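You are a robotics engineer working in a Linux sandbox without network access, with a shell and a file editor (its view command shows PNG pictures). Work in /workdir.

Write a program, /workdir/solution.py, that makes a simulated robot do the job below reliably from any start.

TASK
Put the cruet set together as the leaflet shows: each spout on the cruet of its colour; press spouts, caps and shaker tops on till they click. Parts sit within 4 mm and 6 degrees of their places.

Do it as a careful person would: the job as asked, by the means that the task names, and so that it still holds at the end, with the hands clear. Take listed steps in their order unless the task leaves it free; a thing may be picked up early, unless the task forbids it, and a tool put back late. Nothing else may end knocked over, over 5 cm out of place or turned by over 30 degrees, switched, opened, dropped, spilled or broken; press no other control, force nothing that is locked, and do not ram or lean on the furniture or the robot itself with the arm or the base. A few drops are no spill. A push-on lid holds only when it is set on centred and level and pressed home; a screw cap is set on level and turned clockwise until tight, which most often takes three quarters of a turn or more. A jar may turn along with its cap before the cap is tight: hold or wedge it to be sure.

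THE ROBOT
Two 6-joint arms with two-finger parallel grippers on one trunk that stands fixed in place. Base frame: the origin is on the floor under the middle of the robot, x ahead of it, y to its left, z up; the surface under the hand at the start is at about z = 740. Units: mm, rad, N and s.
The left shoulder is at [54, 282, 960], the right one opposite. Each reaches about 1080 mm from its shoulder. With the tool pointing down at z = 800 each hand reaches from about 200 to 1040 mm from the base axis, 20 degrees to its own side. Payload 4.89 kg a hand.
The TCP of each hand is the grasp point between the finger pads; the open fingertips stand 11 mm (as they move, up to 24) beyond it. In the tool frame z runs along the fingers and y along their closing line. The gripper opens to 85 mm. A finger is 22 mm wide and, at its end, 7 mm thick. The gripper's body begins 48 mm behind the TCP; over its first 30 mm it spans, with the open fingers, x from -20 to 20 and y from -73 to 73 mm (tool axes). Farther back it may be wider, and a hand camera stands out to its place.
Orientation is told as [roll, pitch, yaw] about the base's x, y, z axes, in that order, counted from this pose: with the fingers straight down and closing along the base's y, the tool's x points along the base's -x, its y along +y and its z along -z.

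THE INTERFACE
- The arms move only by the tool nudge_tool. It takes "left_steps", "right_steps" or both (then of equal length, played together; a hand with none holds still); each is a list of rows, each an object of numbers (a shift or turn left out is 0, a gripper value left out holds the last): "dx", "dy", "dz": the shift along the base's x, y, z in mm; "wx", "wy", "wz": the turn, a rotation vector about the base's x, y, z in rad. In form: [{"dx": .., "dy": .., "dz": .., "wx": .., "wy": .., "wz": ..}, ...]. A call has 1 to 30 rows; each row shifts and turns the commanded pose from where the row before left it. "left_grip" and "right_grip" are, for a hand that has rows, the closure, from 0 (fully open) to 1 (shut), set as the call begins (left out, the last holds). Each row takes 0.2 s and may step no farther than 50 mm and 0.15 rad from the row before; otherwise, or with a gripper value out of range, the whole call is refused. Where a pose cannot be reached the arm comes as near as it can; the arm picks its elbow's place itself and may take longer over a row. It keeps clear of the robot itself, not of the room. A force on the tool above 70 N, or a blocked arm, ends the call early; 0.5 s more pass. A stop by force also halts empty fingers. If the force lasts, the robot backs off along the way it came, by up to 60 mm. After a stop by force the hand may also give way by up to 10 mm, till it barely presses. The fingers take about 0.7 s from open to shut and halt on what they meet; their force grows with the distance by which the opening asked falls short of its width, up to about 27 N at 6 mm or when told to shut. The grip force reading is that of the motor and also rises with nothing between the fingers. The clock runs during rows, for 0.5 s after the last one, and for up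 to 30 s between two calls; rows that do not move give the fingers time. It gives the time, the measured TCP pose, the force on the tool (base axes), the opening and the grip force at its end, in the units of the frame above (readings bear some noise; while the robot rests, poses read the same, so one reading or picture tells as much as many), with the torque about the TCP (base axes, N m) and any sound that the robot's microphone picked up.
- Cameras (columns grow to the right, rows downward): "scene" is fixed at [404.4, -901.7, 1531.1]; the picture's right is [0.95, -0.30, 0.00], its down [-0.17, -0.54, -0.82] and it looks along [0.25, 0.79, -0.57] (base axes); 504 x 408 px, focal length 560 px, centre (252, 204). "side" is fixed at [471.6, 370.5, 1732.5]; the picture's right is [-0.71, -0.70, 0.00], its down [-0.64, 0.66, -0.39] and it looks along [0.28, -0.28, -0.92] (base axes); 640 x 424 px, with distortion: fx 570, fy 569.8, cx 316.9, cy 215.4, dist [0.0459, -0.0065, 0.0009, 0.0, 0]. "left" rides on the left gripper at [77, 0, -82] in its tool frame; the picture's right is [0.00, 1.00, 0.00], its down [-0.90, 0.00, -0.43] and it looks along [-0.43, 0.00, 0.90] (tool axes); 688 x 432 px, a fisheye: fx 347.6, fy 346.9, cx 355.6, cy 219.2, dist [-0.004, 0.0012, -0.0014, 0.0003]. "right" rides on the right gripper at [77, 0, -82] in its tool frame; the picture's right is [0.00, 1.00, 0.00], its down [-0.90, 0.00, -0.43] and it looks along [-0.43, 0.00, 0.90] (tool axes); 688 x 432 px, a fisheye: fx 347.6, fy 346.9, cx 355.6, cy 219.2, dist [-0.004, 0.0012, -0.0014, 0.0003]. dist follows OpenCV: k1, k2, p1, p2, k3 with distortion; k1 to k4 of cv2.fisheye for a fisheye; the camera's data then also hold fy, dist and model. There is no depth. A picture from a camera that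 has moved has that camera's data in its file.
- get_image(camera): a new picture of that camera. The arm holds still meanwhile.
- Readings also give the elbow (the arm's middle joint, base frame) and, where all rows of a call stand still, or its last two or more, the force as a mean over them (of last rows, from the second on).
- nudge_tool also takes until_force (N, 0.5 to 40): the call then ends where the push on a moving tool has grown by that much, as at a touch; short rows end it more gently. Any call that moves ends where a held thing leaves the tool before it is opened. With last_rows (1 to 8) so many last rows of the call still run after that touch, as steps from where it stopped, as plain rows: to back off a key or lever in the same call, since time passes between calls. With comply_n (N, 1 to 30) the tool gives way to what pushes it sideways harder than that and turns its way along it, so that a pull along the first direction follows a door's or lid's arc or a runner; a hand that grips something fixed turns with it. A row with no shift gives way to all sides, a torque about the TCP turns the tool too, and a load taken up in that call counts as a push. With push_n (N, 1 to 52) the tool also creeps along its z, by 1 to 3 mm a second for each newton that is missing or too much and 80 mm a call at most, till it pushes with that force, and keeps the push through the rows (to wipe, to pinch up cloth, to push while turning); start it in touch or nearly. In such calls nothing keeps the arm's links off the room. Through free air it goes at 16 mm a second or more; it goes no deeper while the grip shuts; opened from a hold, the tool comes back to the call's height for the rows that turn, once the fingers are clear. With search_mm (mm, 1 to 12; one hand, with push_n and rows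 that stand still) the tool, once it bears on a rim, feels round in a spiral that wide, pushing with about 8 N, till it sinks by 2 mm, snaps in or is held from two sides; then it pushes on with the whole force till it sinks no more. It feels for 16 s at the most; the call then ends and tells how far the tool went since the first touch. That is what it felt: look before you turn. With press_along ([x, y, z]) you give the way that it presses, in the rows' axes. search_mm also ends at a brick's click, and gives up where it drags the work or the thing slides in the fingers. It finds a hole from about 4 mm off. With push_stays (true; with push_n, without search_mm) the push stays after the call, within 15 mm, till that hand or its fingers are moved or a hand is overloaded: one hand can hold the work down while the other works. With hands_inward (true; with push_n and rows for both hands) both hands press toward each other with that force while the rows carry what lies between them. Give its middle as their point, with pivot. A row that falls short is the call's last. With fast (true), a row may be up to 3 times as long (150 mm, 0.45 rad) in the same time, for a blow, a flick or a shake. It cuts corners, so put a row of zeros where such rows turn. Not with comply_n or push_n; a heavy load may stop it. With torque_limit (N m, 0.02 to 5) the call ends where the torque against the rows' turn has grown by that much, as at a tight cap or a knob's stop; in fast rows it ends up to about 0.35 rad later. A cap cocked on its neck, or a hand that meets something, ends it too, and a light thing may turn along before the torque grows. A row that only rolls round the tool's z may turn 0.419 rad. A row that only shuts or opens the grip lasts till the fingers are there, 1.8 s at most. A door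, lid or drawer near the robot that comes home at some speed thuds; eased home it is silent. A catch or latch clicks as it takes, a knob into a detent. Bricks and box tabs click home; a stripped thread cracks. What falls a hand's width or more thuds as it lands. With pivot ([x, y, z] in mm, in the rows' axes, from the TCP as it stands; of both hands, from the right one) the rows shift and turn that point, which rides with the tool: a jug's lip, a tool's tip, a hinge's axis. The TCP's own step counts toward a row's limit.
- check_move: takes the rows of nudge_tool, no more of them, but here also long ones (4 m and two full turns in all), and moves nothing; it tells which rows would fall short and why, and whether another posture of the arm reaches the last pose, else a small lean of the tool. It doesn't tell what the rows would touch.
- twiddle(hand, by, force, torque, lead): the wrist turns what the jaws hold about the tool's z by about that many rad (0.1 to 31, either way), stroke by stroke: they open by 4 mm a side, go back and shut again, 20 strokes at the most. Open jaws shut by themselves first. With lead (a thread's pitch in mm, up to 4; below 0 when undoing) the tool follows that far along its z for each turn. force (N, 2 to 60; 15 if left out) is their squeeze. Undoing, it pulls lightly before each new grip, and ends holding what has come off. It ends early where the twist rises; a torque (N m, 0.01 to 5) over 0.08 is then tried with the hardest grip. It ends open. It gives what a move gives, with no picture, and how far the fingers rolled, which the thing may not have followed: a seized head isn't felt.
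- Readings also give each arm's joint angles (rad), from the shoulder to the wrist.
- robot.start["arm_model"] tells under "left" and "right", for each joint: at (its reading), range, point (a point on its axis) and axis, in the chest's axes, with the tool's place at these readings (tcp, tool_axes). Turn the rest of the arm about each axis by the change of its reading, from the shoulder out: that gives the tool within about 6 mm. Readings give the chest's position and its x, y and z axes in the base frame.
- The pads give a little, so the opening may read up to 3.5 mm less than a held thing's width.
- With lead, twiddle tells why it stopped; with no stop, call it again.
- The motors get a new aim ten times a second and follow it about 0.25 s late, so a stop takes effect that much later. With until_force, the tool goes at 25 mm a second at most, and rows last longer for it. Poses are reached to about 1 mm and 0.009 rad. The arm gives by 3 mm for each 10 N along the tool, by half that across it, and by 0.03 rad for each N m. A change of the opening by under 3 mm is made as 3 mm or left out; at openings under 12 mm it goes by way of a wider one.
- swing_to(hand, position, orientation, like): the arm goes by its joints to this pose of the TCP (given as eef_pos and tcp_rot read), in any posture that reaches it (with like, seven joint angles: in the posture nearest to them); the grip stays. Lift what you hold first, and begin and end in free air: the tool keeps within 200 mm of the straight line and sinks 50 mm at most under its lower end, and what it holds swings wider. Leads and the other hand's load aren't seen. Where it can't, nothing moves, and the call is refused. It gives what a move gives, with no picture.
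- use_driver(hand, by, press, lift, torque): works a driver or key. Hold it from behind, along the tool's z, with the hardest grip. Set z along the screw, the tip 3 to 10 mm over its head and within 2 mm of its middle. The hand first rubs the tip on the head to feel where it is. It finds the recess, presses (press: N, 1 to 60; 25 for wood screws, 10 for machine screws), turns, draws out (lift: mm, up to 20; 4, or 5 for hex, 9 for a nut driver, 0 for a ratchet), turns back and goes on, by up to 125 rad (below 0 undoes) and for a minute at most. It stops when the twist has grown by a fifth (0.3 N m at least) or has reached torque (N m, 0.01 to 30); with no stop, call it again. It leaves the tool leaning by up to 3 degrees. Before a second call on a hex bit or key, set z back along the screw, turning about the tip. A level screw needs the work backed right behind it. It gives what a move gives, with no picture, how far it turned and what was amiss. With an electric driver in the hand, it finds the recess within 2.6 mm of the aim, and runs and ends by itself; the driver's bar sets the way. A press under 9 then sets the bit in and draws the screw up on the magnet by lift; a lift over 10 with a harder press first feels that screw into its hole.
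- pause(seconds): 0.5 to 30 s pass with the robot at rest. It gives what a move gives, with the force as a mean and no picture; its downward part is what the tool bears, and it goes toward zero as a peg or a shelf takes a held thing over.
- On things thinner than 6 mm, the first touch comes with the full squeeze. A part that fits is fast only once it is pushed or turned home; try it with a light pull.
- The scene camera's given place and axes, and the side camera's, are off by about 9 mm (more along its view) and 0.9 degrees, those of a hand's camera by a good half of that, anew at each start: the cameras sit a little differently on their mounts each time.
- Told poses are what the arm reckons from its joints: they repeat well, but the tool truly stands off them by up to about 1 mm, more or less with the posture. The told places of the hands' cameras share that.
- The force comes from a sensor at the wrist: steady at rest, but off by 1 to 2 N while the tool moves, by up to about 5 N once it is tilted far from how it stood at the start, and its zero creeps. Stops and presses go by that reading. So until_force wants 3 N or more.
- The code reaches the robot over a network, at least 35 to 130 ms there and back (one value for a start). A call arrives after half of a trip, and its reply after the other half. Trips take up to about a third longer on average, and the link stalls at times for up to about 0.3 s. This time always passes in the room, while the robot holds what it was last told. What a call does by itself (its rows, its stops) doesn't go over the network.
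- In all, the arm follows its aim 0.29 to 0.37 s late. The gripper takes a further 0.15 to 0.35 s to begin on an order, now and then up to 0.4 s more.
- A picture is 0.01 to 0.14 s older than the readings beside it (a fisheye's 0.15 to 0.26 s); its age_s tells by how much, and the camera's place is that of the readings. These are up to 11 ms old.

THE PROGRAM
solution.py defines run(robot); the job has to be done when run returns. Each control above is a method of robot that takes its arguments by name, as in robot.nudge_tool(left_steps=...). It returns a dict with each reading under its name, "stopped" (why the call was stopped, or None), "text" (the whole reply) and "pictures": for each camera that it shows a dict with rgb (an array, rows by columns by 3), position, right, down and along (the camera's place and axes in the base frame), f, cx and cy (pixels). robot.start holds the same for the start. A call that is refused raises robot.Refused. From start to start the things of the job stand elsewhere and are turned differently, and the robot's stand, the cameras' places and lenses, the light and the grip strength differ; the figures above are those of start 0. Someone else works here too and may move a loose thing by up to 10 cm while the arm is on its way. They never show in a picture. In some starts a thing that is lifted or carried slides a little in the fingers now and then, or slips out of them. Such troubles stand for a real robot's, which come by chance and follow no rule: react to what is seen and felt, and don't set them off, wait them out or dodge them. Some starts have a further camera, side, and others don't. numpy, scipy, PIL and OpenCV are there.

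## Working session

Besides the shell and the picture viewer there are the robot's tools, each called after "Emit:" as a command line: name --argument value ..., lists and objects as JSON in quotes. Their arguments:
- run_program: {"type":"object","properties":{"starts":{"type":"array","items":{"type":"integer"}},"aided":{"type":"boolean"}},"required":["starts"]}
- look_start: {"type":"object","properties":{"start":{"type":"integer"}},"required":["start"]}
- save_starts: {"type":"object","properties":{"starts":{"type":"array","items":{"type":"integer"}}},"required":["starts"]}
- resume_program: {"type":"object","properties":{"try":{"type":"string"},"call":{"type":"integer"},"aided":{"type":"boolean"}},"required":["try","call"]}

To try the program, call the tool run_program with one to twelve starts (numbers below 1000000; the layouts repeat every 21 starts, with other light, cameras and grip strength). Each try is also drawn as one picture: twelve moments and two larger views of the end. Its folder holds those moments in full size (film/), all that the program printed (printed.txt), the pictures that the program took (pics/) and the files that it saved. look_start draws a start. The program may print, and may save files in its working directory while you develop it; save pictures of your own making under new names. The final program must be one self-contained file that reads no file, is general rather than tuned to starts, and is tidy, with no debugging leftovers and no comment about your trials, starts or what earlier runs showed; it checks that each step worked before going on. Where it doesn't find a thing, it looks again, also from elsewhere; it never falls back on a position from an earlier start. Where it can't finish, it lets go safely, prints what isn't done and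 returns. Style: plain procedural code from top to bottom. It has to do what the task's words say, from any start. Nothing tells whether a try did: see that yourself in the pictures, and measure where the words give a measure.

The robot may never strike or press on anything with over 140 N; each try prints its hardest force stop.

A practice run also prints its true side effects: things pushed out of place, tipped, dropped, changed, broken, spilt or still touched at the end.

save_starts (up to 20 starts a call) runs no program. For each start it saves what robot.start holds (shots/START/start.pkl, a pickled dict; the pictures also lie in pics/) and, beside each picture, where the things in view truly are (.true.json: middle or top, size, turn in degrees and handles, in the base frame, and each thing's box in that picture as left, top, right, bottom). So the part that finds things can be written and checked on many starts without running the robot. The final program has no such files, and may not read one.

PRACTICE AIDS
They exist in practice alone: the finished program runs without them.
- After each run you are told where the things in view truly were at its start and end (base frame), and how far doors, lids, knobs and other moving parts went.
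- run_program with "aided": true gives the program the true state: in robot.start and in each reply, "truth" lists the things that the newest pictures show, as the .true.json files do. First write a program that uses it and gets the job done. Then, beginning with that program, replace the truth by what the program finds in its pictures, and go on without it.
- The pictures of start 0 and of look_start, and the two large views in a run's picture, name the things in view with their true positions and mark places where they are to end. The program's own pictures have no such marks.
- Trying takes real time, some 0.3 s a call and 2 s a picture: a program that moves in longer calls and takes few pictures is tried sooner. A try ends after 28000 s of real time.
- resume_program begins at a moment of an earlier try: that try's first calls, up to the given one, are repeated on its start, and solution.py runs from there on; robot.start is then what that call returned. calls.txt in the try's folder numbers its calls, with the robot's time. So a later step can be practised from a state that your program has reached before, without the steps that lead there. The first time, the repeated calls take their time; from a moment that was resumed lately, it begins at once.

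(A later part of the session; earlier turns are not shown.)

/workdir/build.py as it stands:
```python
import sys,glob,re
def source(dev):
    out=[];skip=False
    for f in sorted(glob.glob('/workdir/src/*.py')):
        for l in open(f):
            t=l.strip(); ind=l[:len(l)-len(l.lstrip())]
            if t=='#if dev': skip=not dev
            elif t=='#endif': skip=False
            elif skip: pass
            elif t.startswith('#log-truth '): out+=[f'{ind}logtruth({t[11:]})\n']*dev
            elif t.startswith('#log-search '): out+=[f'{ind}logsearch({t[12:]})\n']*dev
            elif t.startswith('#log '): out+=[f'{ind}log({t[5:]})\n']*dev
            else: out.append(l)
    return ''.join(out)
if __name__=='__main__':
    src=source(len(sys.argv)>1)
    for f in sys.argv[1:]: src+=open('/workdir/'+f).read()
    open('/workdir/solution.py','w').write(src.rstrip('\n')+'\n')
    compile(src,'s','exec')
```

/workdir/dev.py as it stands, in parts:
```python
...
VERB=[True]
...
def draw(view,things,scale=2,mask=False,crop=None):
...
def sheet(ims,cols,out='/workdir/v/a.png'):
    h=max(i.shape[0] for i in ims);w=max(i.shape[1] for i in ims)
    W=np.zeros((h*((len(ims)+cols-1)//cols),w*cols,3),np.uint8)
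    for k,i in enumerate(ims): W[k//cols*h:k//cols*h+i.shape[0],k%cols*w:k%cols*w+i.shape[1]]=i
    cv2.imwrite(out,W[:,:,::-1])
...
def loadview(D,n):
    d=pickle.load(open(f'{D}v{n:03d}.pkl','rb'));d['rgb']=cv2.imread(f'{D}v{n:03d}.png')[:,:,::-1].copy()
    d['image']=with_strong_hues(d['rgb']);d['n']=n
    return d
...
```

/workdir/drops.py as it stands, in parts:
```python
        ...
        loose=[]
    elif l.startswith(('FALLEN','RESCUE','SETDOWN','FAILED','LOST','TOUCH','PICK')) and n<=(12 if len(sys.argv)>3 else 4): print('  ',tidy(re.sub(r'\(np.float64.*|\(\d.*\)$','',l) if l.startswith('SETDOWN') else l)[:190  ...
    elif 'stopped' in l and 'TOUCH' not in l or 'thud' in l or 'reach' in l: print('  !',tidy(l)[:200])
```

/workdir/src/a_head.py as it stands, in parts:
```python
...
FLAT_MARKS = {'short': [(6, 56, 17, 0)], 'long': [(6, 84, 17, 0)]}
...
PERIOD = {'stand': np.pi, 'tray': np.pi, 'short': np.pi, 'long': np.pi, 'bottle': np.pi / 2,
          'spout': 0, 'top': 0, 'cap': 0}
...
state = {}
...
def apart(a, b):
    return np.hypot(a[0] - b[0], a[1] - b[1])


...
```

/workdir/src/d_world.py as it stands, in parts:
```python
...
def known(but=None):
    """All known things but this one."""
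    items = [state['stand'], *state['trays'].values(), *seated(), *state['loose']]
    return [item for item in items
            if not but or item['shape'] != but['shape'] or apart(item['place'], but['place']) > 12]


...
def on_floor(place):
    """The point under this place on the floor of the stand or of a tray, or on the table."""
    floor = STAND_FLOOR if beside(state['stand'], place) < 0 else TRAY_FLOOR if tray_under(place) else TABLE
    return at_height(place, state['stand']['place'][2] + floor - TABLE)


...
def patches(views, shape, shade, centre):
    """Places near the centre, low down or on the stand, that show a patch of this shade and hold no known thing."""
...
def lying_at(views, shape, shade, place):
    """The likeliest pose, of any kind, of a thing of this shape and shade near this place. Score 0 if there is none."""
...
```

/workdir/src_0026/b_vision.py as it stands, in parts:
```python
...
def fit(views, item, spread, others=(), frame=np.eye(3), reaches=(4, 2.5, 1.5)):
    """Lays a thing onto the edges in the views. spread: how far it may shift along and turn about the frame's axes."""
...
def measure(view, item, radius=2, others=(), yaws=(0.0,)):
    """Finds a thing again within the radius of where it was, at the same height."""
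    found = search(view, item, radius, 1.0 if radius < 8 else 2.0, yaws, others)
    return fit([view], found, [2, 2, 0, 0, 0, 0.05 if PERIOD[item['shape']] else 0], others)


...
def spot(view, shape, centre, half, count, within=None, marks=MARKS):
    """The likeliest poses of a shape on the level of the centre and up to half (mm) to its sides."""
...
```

Emit:
run_program --starts '[85,86,87,89]' --aided true

```text
start 85: the program ran to its end; ended at 327 s after 169 calls; force stops 0; side effects: none; picture: runs/028_start85/film.png
truly, at the start (base frame, mm): marble cruet stand middle [443.0, 574.0, 763.0], turned -137.0 degrees; short divider middle [475.0, 875.0, 761.0], turned -97.0 degrees; short divider middle [529.0, 868.0, 761.0], turned -97.0 degrees; long divider middle [584.0, 861.0, 761.0], turned -97.0 degrees; brown soy cruet middle [511.0, 378.0, 788.0], turned -85.0 degrees; blue vinegar cruet middle [535.0, 311.0, 788.0], turned 102.0 degrees; yellow patis cruet middle [538.0, 211.0, 788.0], turned 121.0 degrees; red ketchup cruet middle [431.0, 371.0, 788.0], turned -85.0 degrees; square salt shaker middle [439.0, 291.0, 788.0], turned -85.0 degrees; square pepper shaker middle [409.0, 214.0, 788.0], turned 123.0 degrees; brown cruet spout middle [337.0, 253.0, 760.0], turned -85.0 degrees; white spout cap middle [378.0, 964.0, 752.0], turned -97.0 degrees; blue cruet spout middle [326.0, 368.0, 760.0], turned -85.0 degrees; white spout cap middle [371.0, 914.0, 752.0], turned -97.0 degrees; yellow cruet spout middle [342.0, 195.0, 760.0], turned -85.0 degrees; white spout cap middle [365.0, 865.0, 752.0], turned -97.0 degrees
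truly, at the end (base frame, mm): marble cruet stand middle [386.0, 600.0, 763.0], turned -137.0 degrees; short divider middle [366.0, 580.0, 769.0], turned -47.0 degrees; short divider middle [406.0, 619.0, 769.0], turned -47.0 degrees; long divider middle [386.0, 600.0, 769.0], turned -137.0 degrees; brown soy cruet middle [511.0, 378.0, 788.0], turned -85.0 degrees; blue vinegar cruet middle [535.0, 311.0, 788.0], turned 102.0 degrees; yellow patis cruet middle [538.0, 211.0, 788.0], turned 121.0 degrees; red ketchup cruet middle [431.0, 371.0, 788.0], turned -85.0 degrees; square salt shaker middle [439.0, 291.0, 788.0], turned -85.0 degrees; square pepper shaker middle [409.0, 214.0, 788.0], turned 123.0 degrees; brown cruet spout middle [337.0, 253.0, 760.0], turned -85.0 degrees; white spout cap middle [380.0, 963.0, 752.0], turned -97.0 degrees; blue cruet spout middle [326.0, 368.0, 760.0], turned -85.0 degrees; white spout cap middle [374.0, 914.0, 752.0], turned -97.0 degrees; yellow cruet spout middle [342.0, 195.0, 760.0], turned -85.0 degrees; white spout cap middle [368.0, 864.0, 752.0], turned -97.0 degrees
['short divider 1', 'short divider 2', 'long divider']

start 86: the program ran to its end; ended at 308 s after 157 calls; force stops 0; side effects: none; picture: runs/028_start86/film.png
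truly, at the start (base frame, mm): marble cruet stand middle [713.0, 14.0, 763.0], turned 169.0 degrees; short divider middle [989.0, 215.0, 761.0], turned -134.0 degrees; short divider middle [1029.0, 176.0, 761.0], turned -134.0 degrees; long divider middle [1069.0, 138.0, 761.0], turned -134.0 degrees; brown soy cruet middle [676.0, -230.0, 788.0], turned -132.0 degrees; blue vinegar cruet middle [622.0, -289.0, 788.0], turned -132.0 degrees; yellow patis cruet middle [583.0, -341.0, 788.0], turned 51.0 degrees; red ketchup cruet middle [617.0, -176.0, 788.0], turned -132.0 degrees; square salt shaker middle [563.0, -235.0, 788.0], turned -132.0 degrees; square pepper shaker middle [509.0, -294.0, 788.0], turned -132.0 degrees; brown cruet spout middle [466.0, -185.0, 760.0], turned -132.0 degrees; white spout cap middle [963.0, 343.0, 752.0], turned -134.0 degrees; blue cruet spout middle [544.0, -100.0, 760.0], turned -132.0 degrees; white spout cap middle [929.0, 307.0, 752.0], turned -134.0 degrees; yellow cruet spout middle [406.0, -224.0, 760.0], turned -14.0 degrees; white spout cap middle [894.0, 271.0, 752.0], turned -134.0 degrees
truly, at the end (base frame, mm): marble cruet stand middle [713.0, 14.0, 763.0], turned 169.0 degrees; short divider middle [741.0, 8.0, 769.0], turned -101.0 degrees; short divider middle [686.0, 19.0, 769.0], turned 79.0 degrees; long divider middle [714.0, 14.0, 769.0], turned -11.0 degrees; brown soy cruet middle [676.0, -230.0, 788.0], turned -132.0 degrees; blue vinegar cruet middle [622.0, -289.0, 788.0], turned -132.0 degrees; yellow patis cruet middle [583.0, -341.0, 788.0], turned 51.0 degrees; red ketchup cruet middle [617.0, -176.0, 788.0], turned -132.0 degrees; square salt shaker middle [563.0, -235.0, 788.0], turned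 -132.0 degrees; square pepper shaker middle [509.0, -294.0, 788.0], turned -132.0 degrees; brown cruet spout middle [466.0, -185.0, 760.0], turned -132.0 degrees; white spout cap middle [966.0, 342.0, 752.0], turned -134.0 degrees; blue cruet spout middle [544.0, -100.0, 760.0], turned -132.0 degrees; white spout cap middle [931.0, 306.0, 752.0], turned -134.0 degrees; yellow cruet spout middle [406.0, -224.0, 760.0], turned -14.0 degrees; white spout cap middle [897.0, 269.0, 752.0], turned -134.0 degrees
['short divider 1', 'short divider 2', 'long divider']

start 87: the program ran to its end; ended at 431 s after 129 calls; force stops 0; side effects: none; picture: runs/028_start87/film.png
truly, at the start (base frame, mm): marble cruet stand middle [448.0, 520.0, 763.0], turned -92.0 degrees; short divider middle [461.0, 810.0, 761.0], turned -101.0 degrees; short divider middle [515.0, 799.0, 761.0], turned -101.0 degrees; long divider middle [569.0, 789.0, 761.0], turned -101.0 degrees; brown soy cruet middle [532.0, 332.0, 788.0], turned -88.0 degrees; blue vinegar cruet middle [535.0, 252.0, 788.0], turned -88.0 degrees; yellow patis cruet middle [539.0, 172.0, 788.0], turned -88.0 degrees; red ketchup cruet middle [452.0, 329.0, 788.0], turned -88.0 degrees; square salt shaker middle [467.0, 245.0, 788.0], turned 89.0 degrees; square pepper shaker middle [459.0, 169.0, 788.0], turned -88.0 degrees; brown cruet spout middle [352.0, 215.0, 760.0], turned -88.0 degrees; white spout cap middle [368.0, 903.0, 752.0], turned -101.0 degrees; blue cruet spout middle [347.0, 331.0, 760.0], turned -88.0 degrees; white spout cap middle [359.0, 854.0, 752.0], turned -101.0 degrees; yellow cruet spout middle [397.0, 167.0, 760.0], turned -173.0 degrees; white spout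 cap middle [350.0, 805.0, 752.0], turned -101.0 degrees
truly, at the end (base frame, mm): marble cruet stand middle [448.0, 520.0, 763.0], turned -92.0 degrees; short divider middle [447.0, 492.0, 769.0], turned 178.0 degrees; short divider middle [481.0, 676.0, 776.0], turned -105.0 degrees; long divider middle [569.0, 789.0, 761.0], turned -101.0 degrees; brown soy cruet middle [532.0, 332.0, 788.0], turned -88.0 degrees; blue vinegar cruet middle [535.0, 252.0, 788.0], turned -88.0 degrees; yellow patis cruet middle [539.0, 172.0, 788.0], turned -88.0 degrees; red ketchup cruet middle [452.0, 329.0, 788.0], turned -88.0 degrees; square salt shaker middle [467.0, 245.0, 788.0], turned 89.0 degrees; square pepper shaker middle [459.0, 169.0, 788.0], turned -88.0 degrees; brown cruet spout middle [352.0, 215.0, 760.0], turned -88.0 degrees; white spout cap middle [368.0, 903.0, 752.0], turned -101.0 degrees; blue cruet spout middle [347.0, 331.0, 760.0], turned -88.0 degrees; white spout cap middle [359.0, 854.0, 752.0], turned -101.0 degrees; yellow cruet spout middle [397.0, 167.0, 760.0], turned -173.0 degrees; white spout cap middle [350.0, 805.0, 752.0], turned -101.0 degrees
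['short divider 1']

start 89: the program ran to its end; ended at 791 s after 354 calls; force stops 0; side effects: cruet cross0 on the floor; picture: runs/028_start89/film.png
truly, at the start (base frame, mm): marble cruet stand middle [839.0, 172.0, 763.0], turned 164.0 degrees; short divider middle [1020.0, 394.0, 761.0], turned -133.0 degrees; short divider middle [1060.0, 357.0, 761.0], turned -133.0 degrees; long divider middle [1101.0, 320.0, 761.0], turned -133.0 degrees; brown soy cruet middle [739.0, -9.0, 788.0], turned -135.0 degrees; blue vinegar cruet middle [682.0, -65.0, 788.0], turned -135.0 degrees; yellow patis cruet middle [625.0, -121.0, 788.0], turned -135.0 degrees; red ketchup cruet middle [682.0, 48.0, 788.0], turned -135.0 degrees; square salt shaker middle [620.0, -17.0, 788.0], turned 51.0 degrees; square pepper shaker middle [569.0, -65.0, 788.0], turned -135.0 degrees; brown cruet spout middle [465.0, 28.0, 760.0], turned 128.0 degrees; white spout cap middle [992.0, 523.0, 752.0], turned -133.0 degrees; blue cruet spout middle [613.0, 127.0, 760.0], turned -135.0 degrees; white spout cap middle [958.0, 486.0, 752.0], turned -133.0 degrees; yellow cruet spout middle [516.0, -27.0, 760.0], turned 120.0 degrees; white spout cap middle [924.0, 449.0, 752.0], turned -133.0 degrees
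truly, at the end (base frame, mm): marble cruet stand middle [839.0, 172.0, 763.0], turned 164.0 degrees; short divider middle [423.0, -614.0, 3.0], turned 91.0 degrees; short divider middle [865.0, 165.0, 769.0], turned -106.0 degrees; long divider middle [637.0, 225.0, 757.0], turned 180.0 degrees; brown soy cruet middle [739.0, -9.0, 788.0], turned -135.0 degrees; blue vinegar cruet middle [682.0, -65.0, 788.0], turned -135.0 degrees; yellow patis cruet middle [625.0, -121.0, 788.0], turned -135.0 degrees; red ketchup cruet middle [682.0, 48.0, 788.0], turned -135.0 degrees; square salt shaker middle [620.0, -17.0, 788.0], turned 51.0 degrees; square pepper shaker middle [569.0, -65.0, 788.0], turned -135.0 degrees; brown cruet spout middle [465.0, 28.0, 760.0], turned 128.0 degrees; white spout cap middle [992.0, 520.0, 752.0], turned -133.0 degrees; blue cruet spout middle [613.0, 127.0, 760.0], turned -135.0 degrees; white spout cap middle [958.0, 483.0, 752.0], turned -133.0 degrees; yellow cruet spout middle [516.0, -27.0, 760.0], turned 120.0 degrees; white spout cap middle [925.0, 446.0, 752.0], turned -133.0 degrees
['short divider 1']
```

```bash
cd /workdir && sed -i "s/'FALLEN','RESCUE',/'FALLEN','ASIDE','DRAG','RESCUE',/" drops.py && for s in 85 86 87 89; do echo "#### $s"; python3 drops.py 028 $s | cut -c1-200; done
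```

```text
#### 85
== short divider 1 DROP 0.07 [470 852 892]
   FALLEN short [486 864 754] yaw 74.8 score 0.38 n 486 -> (short [485 863 757] yaw 74.9 score 0.33 n 724,middle,[501,859,754],tilt 98
  v17#42 ['[532 868 744] score 0.32 tilt 0'] truth  [(short divide,[502,859,757],107,(short divide,[531,868,761],7]
   ASIDE short [532 868 744] yaw 82.7 score 0.32 n 198 {yaw: 0.00,pitch: 
   PICK short [532 867 744] yaw 82.6 score 0.31 n 158 [-0.25 -0.74 0.]
   SETDOWN 9.3 [574 660 785] [0. 0. 2.09] 
   RESCUE ([501 ,858,768],[-0. ,-0.1 ,1.31],{pitch: 0.0,width: 34.50,wide: 54.50,room: -2.97,cost: 9.17}
   FALLEN short [486 861 742] yaw 83.5 score 0.44 n 432 -> (short [485 861 747] yaw 83.5 score 0.42 n 677,middle,[502,859,747],tilt 91
  v23#62 ['[574 660 740] score 0.31 tilt 0'] truth  [(short divide,[503,859,747],90]
   RESCUE ([502,859,767],[0. ,-0. ,1.46],{pitch: 0.0,width: 34.11,wide: 54.11,room: 4.35,cost: 0.25}
   SETDOWN 10.0 [560 511 785] [0. 0. 1.05] 
   PICK short [560 512 740] yaw 60.1 score 0.28 n 158 [-0.09 0.73 0.]
   TOUCH short divider 1 0.1 [0.24 -0.27 0.13]
== short divider 2 DROP -0.02 [574 662 892]
  v33#116 ['[569 660 740] score 0.31 tilt 0'] truth  [(short divide,[569,660,757],0]
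   PICK short [568 660 740] yaw 119 score 0.39 n 158 [-0.22 0.28 0.]
   TOUCH short divider 2 -0.1 [0.34 0.35 -0.1]
== long divider DROP 0.21 [543 805 892]
  v40#144 ['[540 803 744] score 0.36 tilt 0'] truth  []
   PICK long [540 804 744] yaw 83.8 score 0.30 n 195 [-0.13 1.41 0.]
   TOUCH long divider 22.7 [-0.17 0.53 22.68]
   TOUCH long divider 0.2 [0.11 -0.48 0.21]
#### 86
== short divider 1 DROP 0.14 [885 252 891]
  v14#42 2 upright truth  []
   PICK short [881 234 743] yaw 47.9 score 0.48 n 144 [-0.55 0.33 0.]
   TOUCH short divider 1 -0.2 [0.1 -0.1 -0.15]
== short divider 2 DROP 0.37 [851 167 891]
   FALLEN short [838 146 749] yaw 42.0 score 0.32 n 484 -> (short [837 147 751] yaw 42.2 score 0.36 n 730,middle,[848,134,751],tilt 91
  v24#76 0 upright truth  [(short divide,[849,136,751],91]
   RESCUE ([847,133,765],[0. ,-0.14,0.74],{pitch: 0.0,width: 34.09,wide: 54.09,room: 8.69,cost: 0.29}
   SETDOWN 18.0 [748 138 785] [0. 0. 0.] 
   PICK short [749 139 739] yaw -0.1 score 0.29 n 145 [1.55 0.1 0.]
   TOUCH short divider 2 32.3 [0.25 -0.38 32.29]
   TOUCH short divider 2 0.2 [0.14 0.15 0.23]
== long divider DROP -0.08 [980 206 894]
  v33#133 ['[986 211 743] score 0.43 tilt 0'] truth  []
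   PICK long [986 212 743] yaw 45.8 score 0.40 n 154 [-0.29 0.72 0.]
   TOUCH long divider -0.0 [0.39 0.49 -0.04]
#### 87
== short divider 1 DROP -0.16 [460 810 891]
  v14#36 2 upright truth  []
   PICK short [441 807 744] yaw 85.4 score 0.44 n 159 [-0.42 -0.15 0.]
   TOUCH short divider 1 -0.3 [0.47 -0.01 -0.35]
== short divider 2 DROP 0.5 [482 673 891]
   FALLEN short [418 676 764] yaw 164 score 0.16 n 382 -> 0.0
  v24#70 0 upright truth  [(short divide,[481,676,776],17]
   FALLEN short [427 678 753] yaw 166 score 0.23 n 368 -> 0.0
  v29#80 0 upright truth  [(short divide,[481,676,776],17]
  v31#84 0 upright truth  [(short divide,[481,676,776],17]
   FALLEN short [435 417 752] yaw 177 score 0.18 n 310 -> (short [465 420 760] yaw -7.2 score 0.06 n 605,middle,[463,403,763],tilt 81
   FALLEN short [438 417 753] yaw 177 score 0.16 n 308 -> 0.0
  v39#100 0 upright truth  [(short divide,[447,492,769],0,(short divide,[481,676,776],17]
#### 89
== short divider 1 DROP 0.05 [925 462 892]
   FALLEN short [940 448 749] yaw -110 score 0.33 n 486 -> (short [942 448 746] yaw -110 score 0.26 n 718,middle,[926,454 ,749],tilt 79
  v19#52 ['[990 383 744] score 0.27 tilt 0'] truth  [(short divide,[927,453,753],69]
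   RESCUE ([930,463,768],[0. ,-0.01,-1.92],{pitch: 0.0,width: 34.52,wide: 54.52,room: 4.39,cost: 0.75}
  v21#73 2 upright truth  [(short divide,[319,-561,1143],91,(short divide,[970,440,761],0]
   PICK short [969 441 744] yaw 47.1 score 0.48 n 146 [-0.18 0.17 0.]
   TOUCH short divider 1 33.9 [0.27 0.23 33.94]
   TOUCH short divider 1 -0.1 [-0.02 -0.15 -0.14]
== short divider 2 DROP 0.21 [949 337 893]
  v30#110 ['[953 337 744] score 0.24 tilt 0'] truth  [(short divide,[319,-561,1143],91]
   PICK short [954 336 744] yaw 52.4 score 0.36 n 156 [1.29 -1.04 0.]
   TOUCH short divider 2 30.2 [-0.1 -0.02 30.19]
   TOUCH short divider 2 33.0 [-0.22 -0.05 32.98]
   TOUCH short divider 2 32.8 [0.43 -0.26 32.83]
   TOUCH short divider 2 37.2 [-0.61 -0.78 37.22]
   TOUCH short divider 2 37.8 [-0.33 -0.43 37.81]
   TOUCH short divider 2 33.6 [-0.22 0.29 33.58]
   SETDOWN 2.3 [663 225 781] [0. 0. 0.] 
   PICK short [664 221 740] yaw -4.9 score 0.15 n 173 [-2.8 -3.65 0.]
   FALLEN short [664 191 758] yaw -179 score 0.26 n 490 -> (short [668 191 763] yaw -179 score 0.17 n 726,middle,[668 ,208,761],tilt 95
  v49#189 0 upright truth  [(short divide,[319,-561,1143],90]
   RESCUE ([664,208,774],[0. ,-0.31,0.],{pitch: 0.0,width: 34.43,wide: 54.43,room: 13.53,cost: 0.45}
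  !  #195 R t=395 n=12 d=[130 480 0.1] {right_grip: 0.47} p=[449,-79.7,1201] F=[-2.3,-3.8,4.9] w=48.3 heard: thud,thud,thud
   SETDOWN 2.3 [667 225 785] [0. 0. 0.] 
   PICK short [664 221 740] yaw -4.7 score 0.14 n 177 [-2.85 -4.19 0.]
   FALLEN short [661 188 762] yaw 179 score 0.22 n 480 -> (short [662 222 758] yaw -0.3 score 0.23 n 702,middle,[662,205,760],tilt 84
  v55#224 0 upright truth  [(short divide,[423,-614,3.0],90]
   RESCUE ([658,205,772],[-0. ,-0.31,-0.01],{pitch: 0.0,width: 34.44,wide: 54.44,room: 9.23,cost: 0.44}
   SETDOWN 2.3 [667 225 785] [0. 0. 0.] 
   PICK short [664 221 740] yaw -5.2 score 0.08 n 173 [-2.85 -4.35 0.]
  v58#250 0 upright truth  [(short divide,[423,-614,3.0],90]
```

```bash
cd /workdir && grep -v "fallen?\|^LOOSE None \(cap\|top\)\|^TRAY" runs/028_start89/log.txt | sed -n '/^RESCUE/,+26p' | head -30 | cut -c1-190; cat > t20.py <<'E'
from dev import *
ims=[]
D='/workdir/runs/028_start87/'
for n in (20,21,23):
    v=loadview(D,n)
    ims.append(draw(v,[],2,crop=(np.array([481,676,776.]),120)))
D='/workdir/runs/028_start89/'
for n in (17,18,19):
    v=loadview(D,n)
    ims.append(draw(v,[],2,crop=(np.array([927,453,753.]),120)))
sheet(ims,3)
E
python3 t20.py
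```

```text
RESCUE (array([930.19, 463.85, 768.24]), array([ 0.  , -0.01, -1.92]), {'pitch': 0.0, 'width': 34.52, 'wide': 54.52, 'room': 4.39, 'cost': 0.75})
  #53 t=118.0 n=28 d=[ 11.3  19.9 -74.8] {'left_grip': 0.36} p=[931.5,462.9,801.7] F=[0.0,0.4,0.5] w=54.4 
  #54 t=120.0 n=5 d=[  0.    0.  -32.8] {'until_force': 7} p=[931.4,463.0,768.4] F=[-0.6,0.3,1.1] w=54.4 
  #55 t=122.3 n=1 d=[0. 0. 0.] {'left_grip': 1.0} p=[931.5,462.9,768.6] F=[0.3,-0.6,1.2] w=33.6 
  #56 t=123.9 n=4 d=[ 0.  0. 30.]  p=[931.1,462.8,798.3] F=[-0.2,0.4,0.4] w=33.6 
  #58 t=133.1 n=38 d=[-476.6 -457.2  341.9]  p=[453.7,4.3,1140.4] F=[-0.9,1.3,-0.2] w=6.1 
  #59 R t=136.2 n=12 d=[130.2 479.8   0.2] {'right_grip': 0.47} p=[449.6,-80.6,1199.4] F=[0.5,-0.8,-0.3] w=45.1 
  #60 R t=139.2 n=5 d=[  0.   38.9 -38.9] {'until_force': 10} p=[450.3,-41.4,1160.6] F=[-0.3,-0.4,-0.1] w=45.1 
  #61 R t=141.3 n=1 d=[0. 0. 0.] {'right_grip': 1.0} p=[450.2,-41.5,1160.5] F=[0.3,-1.9,-0.1] w=34.7 
  #62 t=142.9 n=1 d=[0. 0. 0.] {'left_grip': 0.35} p=[453.7,4.6,1140.5] F=[-1.1,1.4,-0.3] w=54.7 
  #63 t=144.1 n=2 d=[-3.7 55.5 39.6]  p=[449.8,59.9,1178.9] F=[-1.4,0.9,-0.2] w=54.7 
  #64 R t=147.2 n=12 d=[0. 0. 0.]  p=[450.1,-41.0,1160.8] F=[0.5,-1.1,0.9] w=34.4 
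  #65 t=150.3 n=5 d=[  0.1 -39.6 -39.4] {'until_force': 10,'left_grip': 0.59} p=[449.8,20.8,1140.3] F=[-1.6,1.1,0.0] w=34.7 
  #66 t=151.8 n=1 d=[0. 0. 0.] {'left_grip': 1.0} p=[449.8,20.8,1140.3] F=[-1.8,1.1,-0.1] w=0.0 
  #67 R t=153.5 n=1 d=[0. 0. 0.] {'right_grip': 0.65} p=[450.0,-41.1,1160.8] F=[0.8,-1.1,0.7] w=34.4 
  #68 R t=154.7 n=2 d=[  0.  -42.4  42.4]  p=[449.5,-83.6,1203.0] F=[0.6,0.2,-0.1] w=34.4 
  #69 R t=158.5 n=15 d=[-130.  -476.5   -3.2]  p=[319.5,-560.8,1200.1] F=[0.2,0.3,-0.5] w=34.4 
  #70 t=163.9 n=23 d=[ 483.8  433.8 -180.8] {'left_grip': 0.0} p=[933.6,454.5,960.2] F=[-0.1,-0.1,0.6] w=85.1 
  #71 VIEW 20
  #72 t=167.0 n=11 d=[-72.8  -6.6  -5. ] {'left_grip': 0.0} p=[860.7,448.0,955.7] F=[1.1,0.0,0.6] w=85.1 
  #73 VIEW 21
LOOSE None short [969.57 441.21 744.39] yaw 47.0 score 0.42 n 186 tilt 0 [ 0.28 -0.22 -0.07]
LOOSE None short [990.58 383.57 744.39] yaw 47.2 score 0.26 n 192 tilt 0 [ 0.24 -0.14 -0.02]
SURVEYED [942.36 448.51 746.31] [('short divide', [319.0, -561.0, 1143.0], 91), ('short divide', [970.0, 440.0, 761.0], 0)]
PLAN {'yaw': 3.14, 'pitch': 0.15, 'along': 0, 'turn': 3.14, 'cost': 1.68}
  #74 t=176.8 n=25 d=[  69.8   24.7 -129.3] {'left_grip': 0.74} p=[930.5,472.4,825.4] F=[0.2,-0.2,0.9] w=21.6 
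  #75 VIEW 22
RESCUE (array([664.49, 208.43, 774.4 ]), array([ 0.  , -0.31,  0.  ]), {'pitch': 0.0, 'width': 34.43, 'wide': 54.43, 'room': 13.53, 'cost': 0.45})
  #190 t=379.8 n=9 d=[  9.7   7.6 -48.1] {'left_grip': 0.36} p=[663.5,209.4,827.5] F=[-0.8,-0.4,0.6] w=54.4 
  #191 t=382.7 n=7 d=[  0.    0.  -53.4] {'until_force': 7} p=[664.2,209.4,774.1] F=[-0.8,-0.4,0.8] w=54.4 
```

View /workdir/v/a.png

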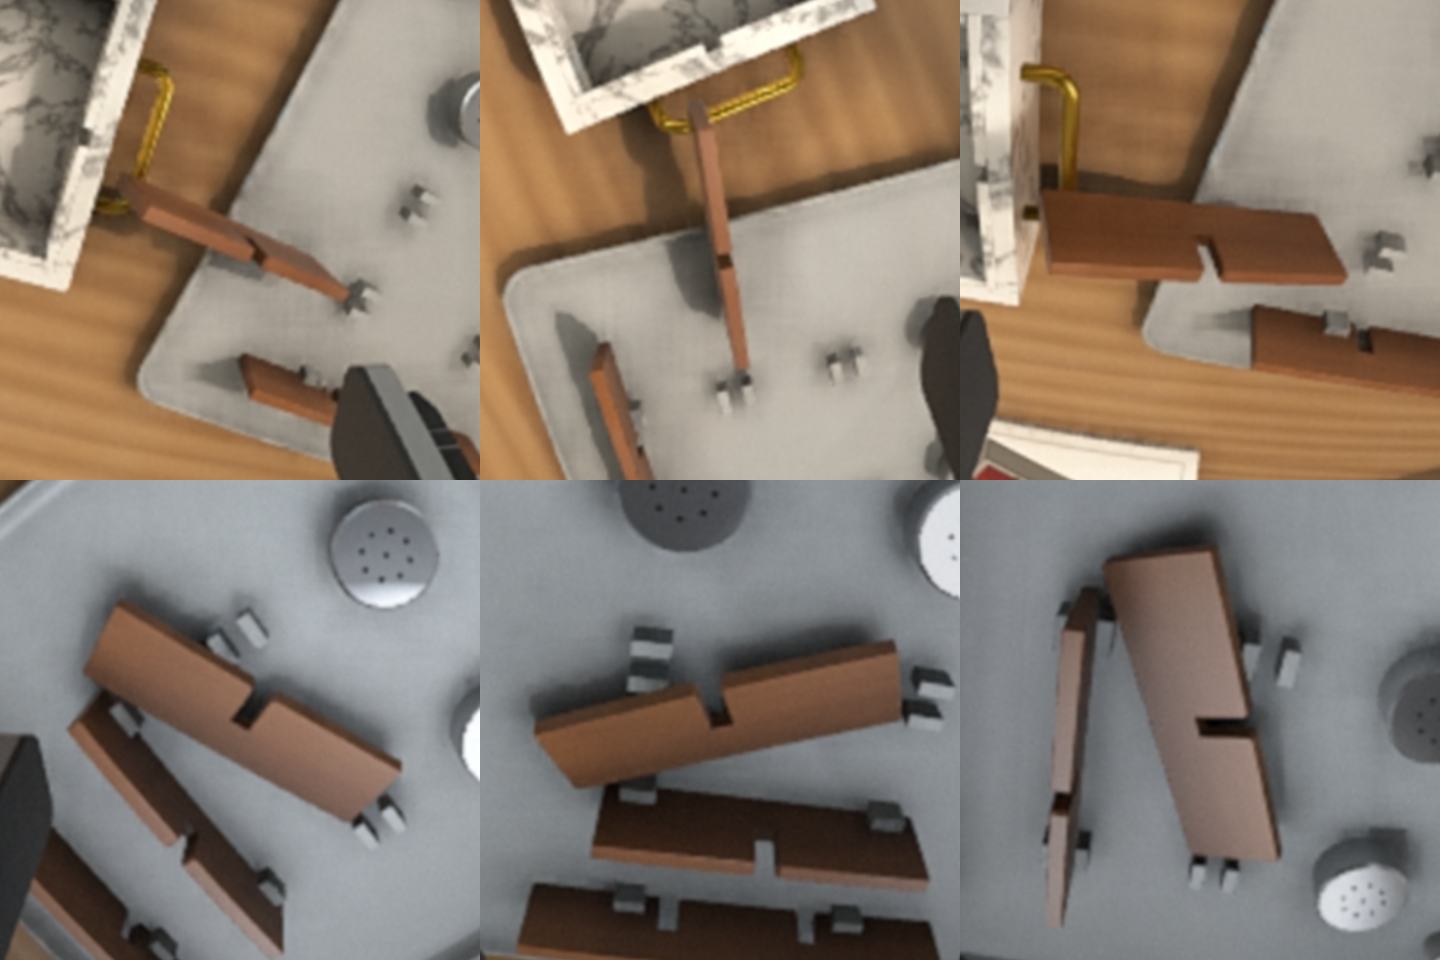

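```bash
cd /workdir; cat > t22.py <<'E'
from dev import *
D='/workdir/runs/028_start89/'
views=[loadview(D,20),loadview(D,21)]; state.update(views[1]['state'])
for p in state['loose']:
    print(p['shape'],p['place'],[round(fit([v],p,[.7,.7,0,0,0,.01*bool(PERIOD[p['shape']])],known(p))['score'],2) for v in views],[round(measure(v,p,2,known(p))['score'],2) for v in views])
D='/workdir/runs/028_start87/'
views=[loadview(D,20),loadview(D,21)]; state.update(views[1]['state'])
centre=np.array([482,660,740.]); shade=state['shades']['short',None]
print(patches(views,'short',shade,centre)[:5])
print([g['place'] for view in views for g in spot(view,'short',on_floor(centre),200,2,marks=FLAT_MARKS)])
print(lying_at(views,'short',shade,np.array([481,676,776.])))
print(lying_at(views,'short',shade,np.array([481,690,770.])))
E
python3 t22.py; grep -v "^LOOSE None \(cap\|top\)\|^TRAY" runs/028_start87/log.txt | sed -n '/^DROP 0.5/,+40p' | cut -c1-150
```

```text
bottle [682.55  48.88 744.39] [0.34, 0.53] [0.33, 0.53]
bottle [ 625.55 -120.83  744.39] [0.0, 0.0] [0.0, 0.0]
bottle [620.11 -16.2  744.39] [0.36, 0.0] [0.36, 0.0]
bottle [682.53 -64.35 744.39] [0.2, 0.0] [0.22, 0.0]
bottle [738.89  -8.34 744.39] [0.3, 0.5] [0.3, 0.5]
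bottle [568.89 -64.57 744.39] [0.0, 0.0] [0.0, 0.0]
spout [516.14 -26.3  744.39] [0.0, 0.0] [0.0, 0.0]
spout [554.64 105.23 744.39] [0.49, 0.0] [0.48, 0.0]
spout [465.35  28.91 744.39] [0.0, 0.0] [0.0, 0.0]
spout [613.53 128.6  744.39] [0.23, 0.43] [0.22, 0.44]
short [990.62 383.91 744.39] [0.26, 0.28] [0.26, 0.28]
top [914.77 547.27 744.39] [0.3, 0.48] [0.3, 0.48]
top [859.81 488.3  744.39] [0.33, 0.32] [0.37, 0.3]
cap [832.71 534.89 744.39] [0.43, 0.4] [0.43, 0.4]
cap [798.76 498.03 744.39] [0.42, 0.37] [0.42, 0.37]
cap [866.13 571.46 744.39] [0.41, 0.42] [0.43, 0.43]
cap [901.09 607.97 744.39] [0.45, 0.47] [0.46, 0.47]
[array([622., 765., 773.]), array([282., 860., 753.]), array([642., 790., 753.]), array([419.5, 650. , 773. ]), array([524.5, 637.5, 753. ])]
[array([452.  , 490.5 , 740.59]), array([366.5 , 565.5 , 740.59]), array([431.  , 618.  , 740.59]), array([447.5 , 475.5 , 740.59])]
  fallen? short [483.61 667.95 747.84] yaw 80.0 score 0.01 n 312 tilt 3 [ 0.41 -0.38 -0.22] True
  fallen? short [481.17 671.28 758.49] yaw 74.5 score 0.35 n 396 tilt 17 [ 0.43 -0.37 -0.13] True
  fallen? short [499.28 731.46 743.74] yaw 74.0 score 0.05 n 325 tilt 89 [ 0.05 -0.08  0.21] True
  fallen? short [481.33 664.94 745.31] yaw 74.4 score 0.08 n 357 tilt 61 [ 0.25 -0.39 -0.52] False
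  fallen? short [482.2  666.75 752.03] yaw 79.7 score 0.14 n 347 tilt 3 [ 0.41 -0.38 -0.21] True
  fallen? short [483.55 672.37 741.81] yaw 73.6 score -0.03 n 355 tilt 66 [ 0.3  -0.42 -0.54] False
{'shape': 'short', 'place': array([481.17, 671.28, 758.49]), 'axes': array([[ 0.26, -0.97,  0.01],
       [ 0.93,  0.25,  0.28],
       [-0.28, -0.06,  0.96]]), 'level': False, 'score': 0.34823840856552124, 'count': 396, 'shade': array([ 0.45, -0.46,  0.03])}
  fallen? short [481.18 671.28 758.46] yaw 74.5 score 0.35 n 396 tilt 17 [ 0.43 -0.37 -0.13] True
  fallen? short [484.91 674.73 747.9 ] yaw -100.1 score 0.17 n 374 tilt 3 [ 0.39 -0.4  -0.18] True
  fallen? short [502.06 672.56 745.49] yaw 172.0 score 0.03 n 245 tilt 90 [ 0.05 -0.07  0.27] True
  fallen? short [490.61 723.83 754.23] yaw 74.2 score 0.07 n 469 tilt 78 [ 0.22 -0.16 -0.1 ] True
  fallen? short [483.52 672.77 751.45] yaw -101.2 score 0.13 n 374 tilt 4 [ 0.4  -0.39 -0.17] True
  fallen? short [501.61 670.14 746.68] yaw 170.0 score 0.03 n 225 tilt 99 [ 0.05 -0.07  0.25] True
{'shape': 'short', 'place': array([481.18, 671.28, 758.46]), 'axes': array([[ 0.26, -0.97,  0.01],
       [ 0.93,  0.25,  0.28],
       [-0.28, -0.06,  0.96]]), 'level': False, 'score': 0.3487485647201538, 'count': 396, 'shade': array([ 0.45, -0.46,  0.03])}
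DROP 0.5 [482.1 673.3 891.9]
  #61 t=119.3 n=13 d=[-15.  -26.6  61.5] {'left_grip': 0.0} p=[456.8,609.3,952.7] F=[0.1,0.6,-0.6] w=85.3 
  #62 VIEW 20
  #63 t=122.5 n=11 d=[26.8 42.7 -4.2] {'left_grip': 0.0} p=[483.8,651.2,949.1] F=[0.6,0.5,-0.4] w=85.3 
  #64 VIEW 21
LOOSE None long [568.68 788.68 744.59] yaw 78.9 score 0.39 n 282 tilt 0 [ 0.45 -0.43 -0.09]
  fallen? short [380.19 551.36 730.97] yaw 87.6 score 0.18 n 234 tilt 0 [ 0.24 -0.32 -0.37] False
  fallen? short [380.48 558.84 751.04] yaw 87.6 score 0.03 n 278 tilt 0 [ 0.25 -0.33 -0.3 ] True
  fallen? short [349.69 564.24 743.77] yaw 87.6 score -0.12 n 342 tilt 90 [ 0.26 -0.35 -0.17] True
  fallen? short [349.55 561.83 773.81] yaw 87.6 score -0.08 n 363 tilt 90 [ 0.26 -0.35 -0.11] True
  fallen? short [380.48 558.41 730.59] yaw 87.6 score 0.12 n 232 tilt 0 [ 0.24 -0.33 -0.37] False
  fallen? short [383.39 556.81 746.4 ] yaw -92.4 score -0.01 n 359 tilt 90 [ 0.25 -0.32 -0.22] False
  fallen? short [418.15 676.26 764.02] yaw 164.2 score 0.16 n 382 tilt 16 [ 0.16 -0.22 -0.18] True
  fallen? short [439.25 668.63 745.6 ] yaw -0.4 score 0.06 n 490 tilt 92 [ 0.33 -0.43 -0.07] True
  fallen? short [438.95 666.43 772.62] yaw -2.8 score 0.07 n 437 tilt 100 [ 0.33 -0.41 -0.07] True
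  fallen? short [404.84 686.43 736.9 ] yaw 169.1 score -0.02 n 370 tilt 3 [ 0.04 -0.08  0.21] True
  fallen? short [440.31 665.88 774.45] yaw -0.6 score 0.07 n 437 tilt 100 [ 0.32 -0.41 -0.07] True
  fallen? short [401.86 691.2  717.17] yaw 168.7 score 0.08 n 372 tilt 2 [ 0.05 -0.07  0.34] False
  fallen? short [463.79 491.86 755.18] yaw -171.5 score 0.21 n 265 tilt 26 [ 0.39 -0.35 -0.36] False
  fallen? short [445.42 492.36 753.61] yaw 177.7 score 0.34 n 320 tilt 1 [ 0.36 -0.34 -0.14] False
  fallen? short [454.34 452.41 756.24] yaw 175.7 score -0.12 n 140 tilt 90 [ 0.07 -0.12 -0.45] False
  fallen? short [448.24 524.65 765.16] yaw -4.7 score 0.08 n 316 tilt 76 [ 0.08 -0.11 -0.07] True
  fallen? short [446.1  492.52 754.22] yaw 178.4 score 0.33 n 349 tilt 2 [ 0.37 -0.34 -0.14] False
  fallen? short [445.07 486.88 755.94] yaw 0.3 score 0.06 n 161 tilt 89 [ 0.08 -0.11 -0.47] False
  fallen? short [460.18 603.82 755.97] yaw 176.5 score 0.13 n 235 tilt 14 [ 0.05 -0.09  0.61] False
  fallen? short [443.55 603.98 740.9 ] yaw -2.7 score 0.00 n 0 tilt 0 None False
  fallen? short [448.8  633.54 742.74] yaw -3.9 score 0.11 n 180 tilt 70 [ 0.32 -0.47 -0.3 ] False
  fallen? short [440.97 611.38 743.59] yaw 28.9 score 0.04 n 106 tilt 90 [ 0.32 -0.48 -0.69] False
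  fallen? short [451.48 604.66 743.1 ] yaw -2.6 score 0.00 n 0 tilt 2 None False
  fallen? short [450.49 620.61 742.76] yaw 23.9 score 0.02 n 184 tilt 90 [ 0.2  -0.28 -0.48] False
  fallen? short [458.47 430.73 785.36] yaw -20.6 score 0.04 n 206 tilt 28 [ 0.21 -0.2  -0.11] False
  fallen? short [467.32 409.49 752.2 ] yaw -8.7 score 0.01 n 134 tilt 1 [ 0.16 -0.35 -1.33] True
  fallen? short [433.52 438.16 772.82] yaw 164.4 score 0.00 n 164 tilt 3 [ 0.23 -0.89 -0.39] False
  fallen? short [380.79 495.16 782.77] yaw 87.6 score 0.06 n 388 tilt 90 [ 0.11 -0.09 -0.29] False
  fallen? short [449.9  422.3  785.15] yaw -161.5 score 0.11 n 286 tilt 89 [ 0.06 -0.09  0.15] False
  fallen? short [424.69 402.16 767.95] yaw 177.6 score -0.01 n 216 tilt 34 [ 0.24 -0.47 -0.48] True
  fallen? short [438.76 449.46 777.77] yaw -177.4 score 0.21 n 222 tilt 10 [ 0.05 -0.08  0.47] False
  fallen? short [433.33 408.04 753.81] yaw 177.6 score 0.28 n 162 tilt 90 [ 0.12 -0.16  0.34] False
  fallen? short [438.88 450.34 780.01] yaw 174.5 score 0.14 n 232 tilt 7 [ 0.04 -0.08  0.46] True
  fallen? short [466.68 422.51 753.72] yaw 178.0 score 0.04 n 158 tilt 2 [ 0.27 -0.54 -0.67] True
  fallen? short [459.68 406.57 764.37] yaw -168.1 score 0.11 n 193 tilt 112 [ 0.2  -0.27 -0.02] False
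```

```bash
cd /workdir && grep -v "^LOOSE None \(cap\|top\)\|^TRAY\|fallen?" runs/028_start89/log.txt | sed -n '1,60p' | grep "LOOSE\|VIEW\|DROP\|SURV" | cut -c1-150; cat > t23.py <<'E'
from dev import *
import re
VERB[0]=False
def cases():
    out=[]
    for D in sorted(glob.glob('/workdir/runs/0[12][1789]_*/')):
        if not os.path.exists(D+'log.txt') or D.split('/')[-2][:3] not in ('019','021','027','028','029','030'): continue
        vs=[];pair=None;name='';seen=[]
        for l in open(D+'log.txt'):
            if l.startswith('====='): name=l[6:].strip()
            m=re.match(r'  #\d+ VIEW (\d+)',l)
            if m: vs.append(int(m[1]))
            if l.startswith(('LOOSE','TRAY','  fallen?')) and pair is None and len(vs)>1: pair=vs[-2:]
            if l.startswith(('DROP','PLAN','RESCUE')): pair=None
            if l.startswith('SURVEYED'):
                pair=pair or vs[-2:]
                c=np.array([float(x) for x in l[l.index('[')+1:l.index(']')].split()])
                try: T=eval(l[l.index(']')+1:])
                except Exception: T=[]
                for t in T:
                    if 'divid' in t[0] and t[2]>10 and t[1][2]<830 and t[1][2]>730 and apart(t[1],c)<190 and seen.count(tuple(t[1]))<2:
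                        seen.append(tuple(t[1])); out.append((D,pair,c,t))
                pair=None
    return out
if __name__=='__main__':
    for c in cases(): print(c)
E
python3 t23.py
```

```text
  #3 VIEW 1
  #5 VIEW 2
  #7 VIEW 3
  #9 VIEW 4
  #11 VIEW 5
  #13 VIEW 6
  #15 VIEW 7
  #17 VIEW 8
  #19 VIEW 9
LOOSE red bottle [682.55  48.88 744.39] yaw 44.8 score 0.43 n 255 tilt 0 [ 0.85 -0.03 -0.09]
LOOSE yellow bottle [ 625.55 -120.83  744.39] yaw 45.3 score 0.39 n 258 tilt 0 [ 0.18 -1.18  0.28]
LOOSE white bottle [620.11 -16.2  744.39] yaw 51.5 score 0.38 n 241 tilt 0 [-0.02 -0.    0.82]
LOOSE blue bottle [682.53 -64.35 744.39] yaw 45.2 score 0.36 n 242 tilt 0 [-0.44  0.54  0.01]
LOOSE brown bottle [738.89  -8.34 744.39] yaw 44.7 score 0.32 n 262 tilt 0 [ 0.39 -0.18 -0.6 ]
LOOSE black bottle [568.89 -64.57 744.39] yaw 44.6 score 0.31 n 250 tilt 0 [-0.03  0.05 -0.78]
LOOSE yellow spout [516.14 -26.3  744.39] yaw 0.0 score 0.33 n 161 tilt 0 [ 0.15 -1.17  0.49]
LOOSE red spout [554.64 105.23 744.39] yaw 0.0 score 0.30 n 164 tilt 0 [ 1.06 -0.04  0.23]
LOOSE brown spout [465.35  28.91 744.39] yaw 0.0 score 0.26 n 164 tilt 0 [ 0.41 -0.29 -0.2 ]
LOOSE blue spout [613.53 128.6  744.39] yaw 0.0 score 0.23 n 163 tilt 0 [-0.33  0.38  0.53]
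  #21 VIEW 10
  #23 VIEW 11
LOOSE None long [1101.14  320.74  744.39] yaw 47.1 score 0.45 n 284 tilt 0 [ 0.24 -0.14 -0.54]
LOOSE None short [1020.16  395.34  744.39] yaw 47.1 score 0.41 n 196 tilt 0 [ 0.27 -0.17 -0.01]
  #31 VIEW 12
  #33 VIEW 13
LOOSE None long [1008.74  404.24  744.39] yaw 47.1 score 0.49 n 277 tilt 0 [ 0.24 -0.14 -0.54]
LOOSE None short [968.36 441.46 744.39] yaw 47.0 score 0.43 n 192 tilt 0 [ 0.32 -0.2  -0.1 ]
LOOSE None short [928.18 478.87 744.39] yaw 47.1 score 0.40 n 188 tilt 0 [ 0.27 -0.17 -0.01]
SURVEYED [929.26 479.5  740.39] [('short divide', [929.0, 478.0, 761.0], 0), ('short divide', [969.0, 441.0, 761.0], 0)]
  #35 VIEW 14
('/workdir/runs/019_start53/', [17, 18], array([896.8, 325.8, 740. ]), ('short divide', [894.0, 317.0, 768.0], 12))
('/workdir/runs/019_start53/', [36, 37], array([824.73, 164.99, 821.45]), ('long divider', [814.0, 179.0, 789.0], 90))
('/workdir/runs/019_start53/', [38, 39], array([824.73, 164.99, 821.45]), ('long divider', [814.0, 179.0, 789.0], 90))
('/workdir/runs/019_start55/', [61, 62], array([588.2, 710.6, 740. ]), ('long divider', [620.0, 729.0, 755.0], 90))
('/workdir/runs/019_start55/', [63, 64], array([603.27, 733.29, 751.99]), ('long divider', [673.0, 725.0, 743.0], 90))
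('/workdir/runs/019_start55/', [65, 66], array([603.27, 733.29, 751.99]), ('long divider', [673.0, 725.0, 743.0], 90))
('/workdir/runs/019_start55/', [77, 78], array([652.32, 728.08, 743.23]), ('long divider', [686.0, 723.0, 743.0], 90))
('/workdir/runs/019_start55/', [79, 80], array([652.32, 728.08, 743.23]), ('long divider', [686.0, 723.0, 743.0], 90))
('/workdir/runs/021_start53/', [23, 24], array([773.4, 208.8, 740. ]), ('short divide', [783.0, 187.0, 775.0], 95))
('/workdir/runs/021_start53/', [28, 29], array([770.34, 199.19, 775.99]), ('short divide', [782.0, 187.0, 775.0], 95))
('/workdir/runs/021_start53/', [33, 34], array([769.97, 199.52, 775.6 ]), ('short divide', [782.0, 187.0, 775.0], 95))
('/workdir/runs/021_start53/', [69, 70], array([902.1, 275.6, 740. ]), ('long divider', [903.0, 289.0, 753.0], 90))
('/workdir/runs/021_start53/', [90, 91], array([948.42, 454.08, 739.95]), ('long divider', [903.0, 289.0, 753.0], 90))
('/workdir/runs/021_start55/', [22, 23], array([523.7, 537.9, 740. ]), ('short divide', [520.0, 525.0, 788.0], 21))
('/workdir/runs/021_start55/', [30, 31], array([523.7, 537.9, 740. ]), ('short divide', [520.0, 525.0, 788.0], 21))
('/workdir/runs/021_start55/', [50, 51], array([588.94, 643.28, 739.71]), ('short divide', [534.0, 521.0, 774.0], 90))
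('/workdir/runs/021_start55/', [55, 56], array([588.94, 643.28, 739.71]), ('short divide', [534.0, 521.0, 774.0], 90))
('/workdir/runs/021_start55/', [73, 74], array([586.79, 613.36, 739.71]), ('short divide', [529.0, 518.0, 773.0], 93))
('/workdir/runs/021_start55/', [81, 82], array([586.79, 613.36, 739.71]), ('short divide', [529.0, 518.0, 773.0], 93))
('/workdir/runs/027_start81/', [1, 2], array([850.5, 223.7, 740. ]), ('short divide', [933.0, 268.0, 753.0], 70))
('/workdir/runs/027_start81/', [7, 8], array([922.65, 279.05, 747.08]), ('short divide', [932.0, 269.0, 747.0], 90))
('/workdir/runs/028_start85/', [13, 14], array([457.57, 772.52, 740.  ]), ('short divide', [502.0, 859.0, 757.0], 107))
('/workdir/runs/028_start85/', [19, 20], array([485.56, 863.96, 757.25]), ('short divide', [503.0, 859.0, 747.0], 90))
('/workdir/runs/028_start86/', [20, 21], array([785.46, 108.8 , 740.  ]), ('short divide', [849.0, 136.0, 751.0], 91))
('/workdir/runs/028_start87/', [20, 21], array([465.26, 611.46, 740.  ]), ('short divide', [481.0, 676.0, 776.0], 17))
('/workdir/runs/028_start87/', [25, 26], array([465.26, 611.46, 740.  ]), ('short divide', [481.0, 676.0, 776.0], 17))
('/workdir/runs/028_start89/', [15, 16], array([909.88, 384.12, 740.  ]), ('short divide', [927.0, 453.0, 753.0], 69))
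```

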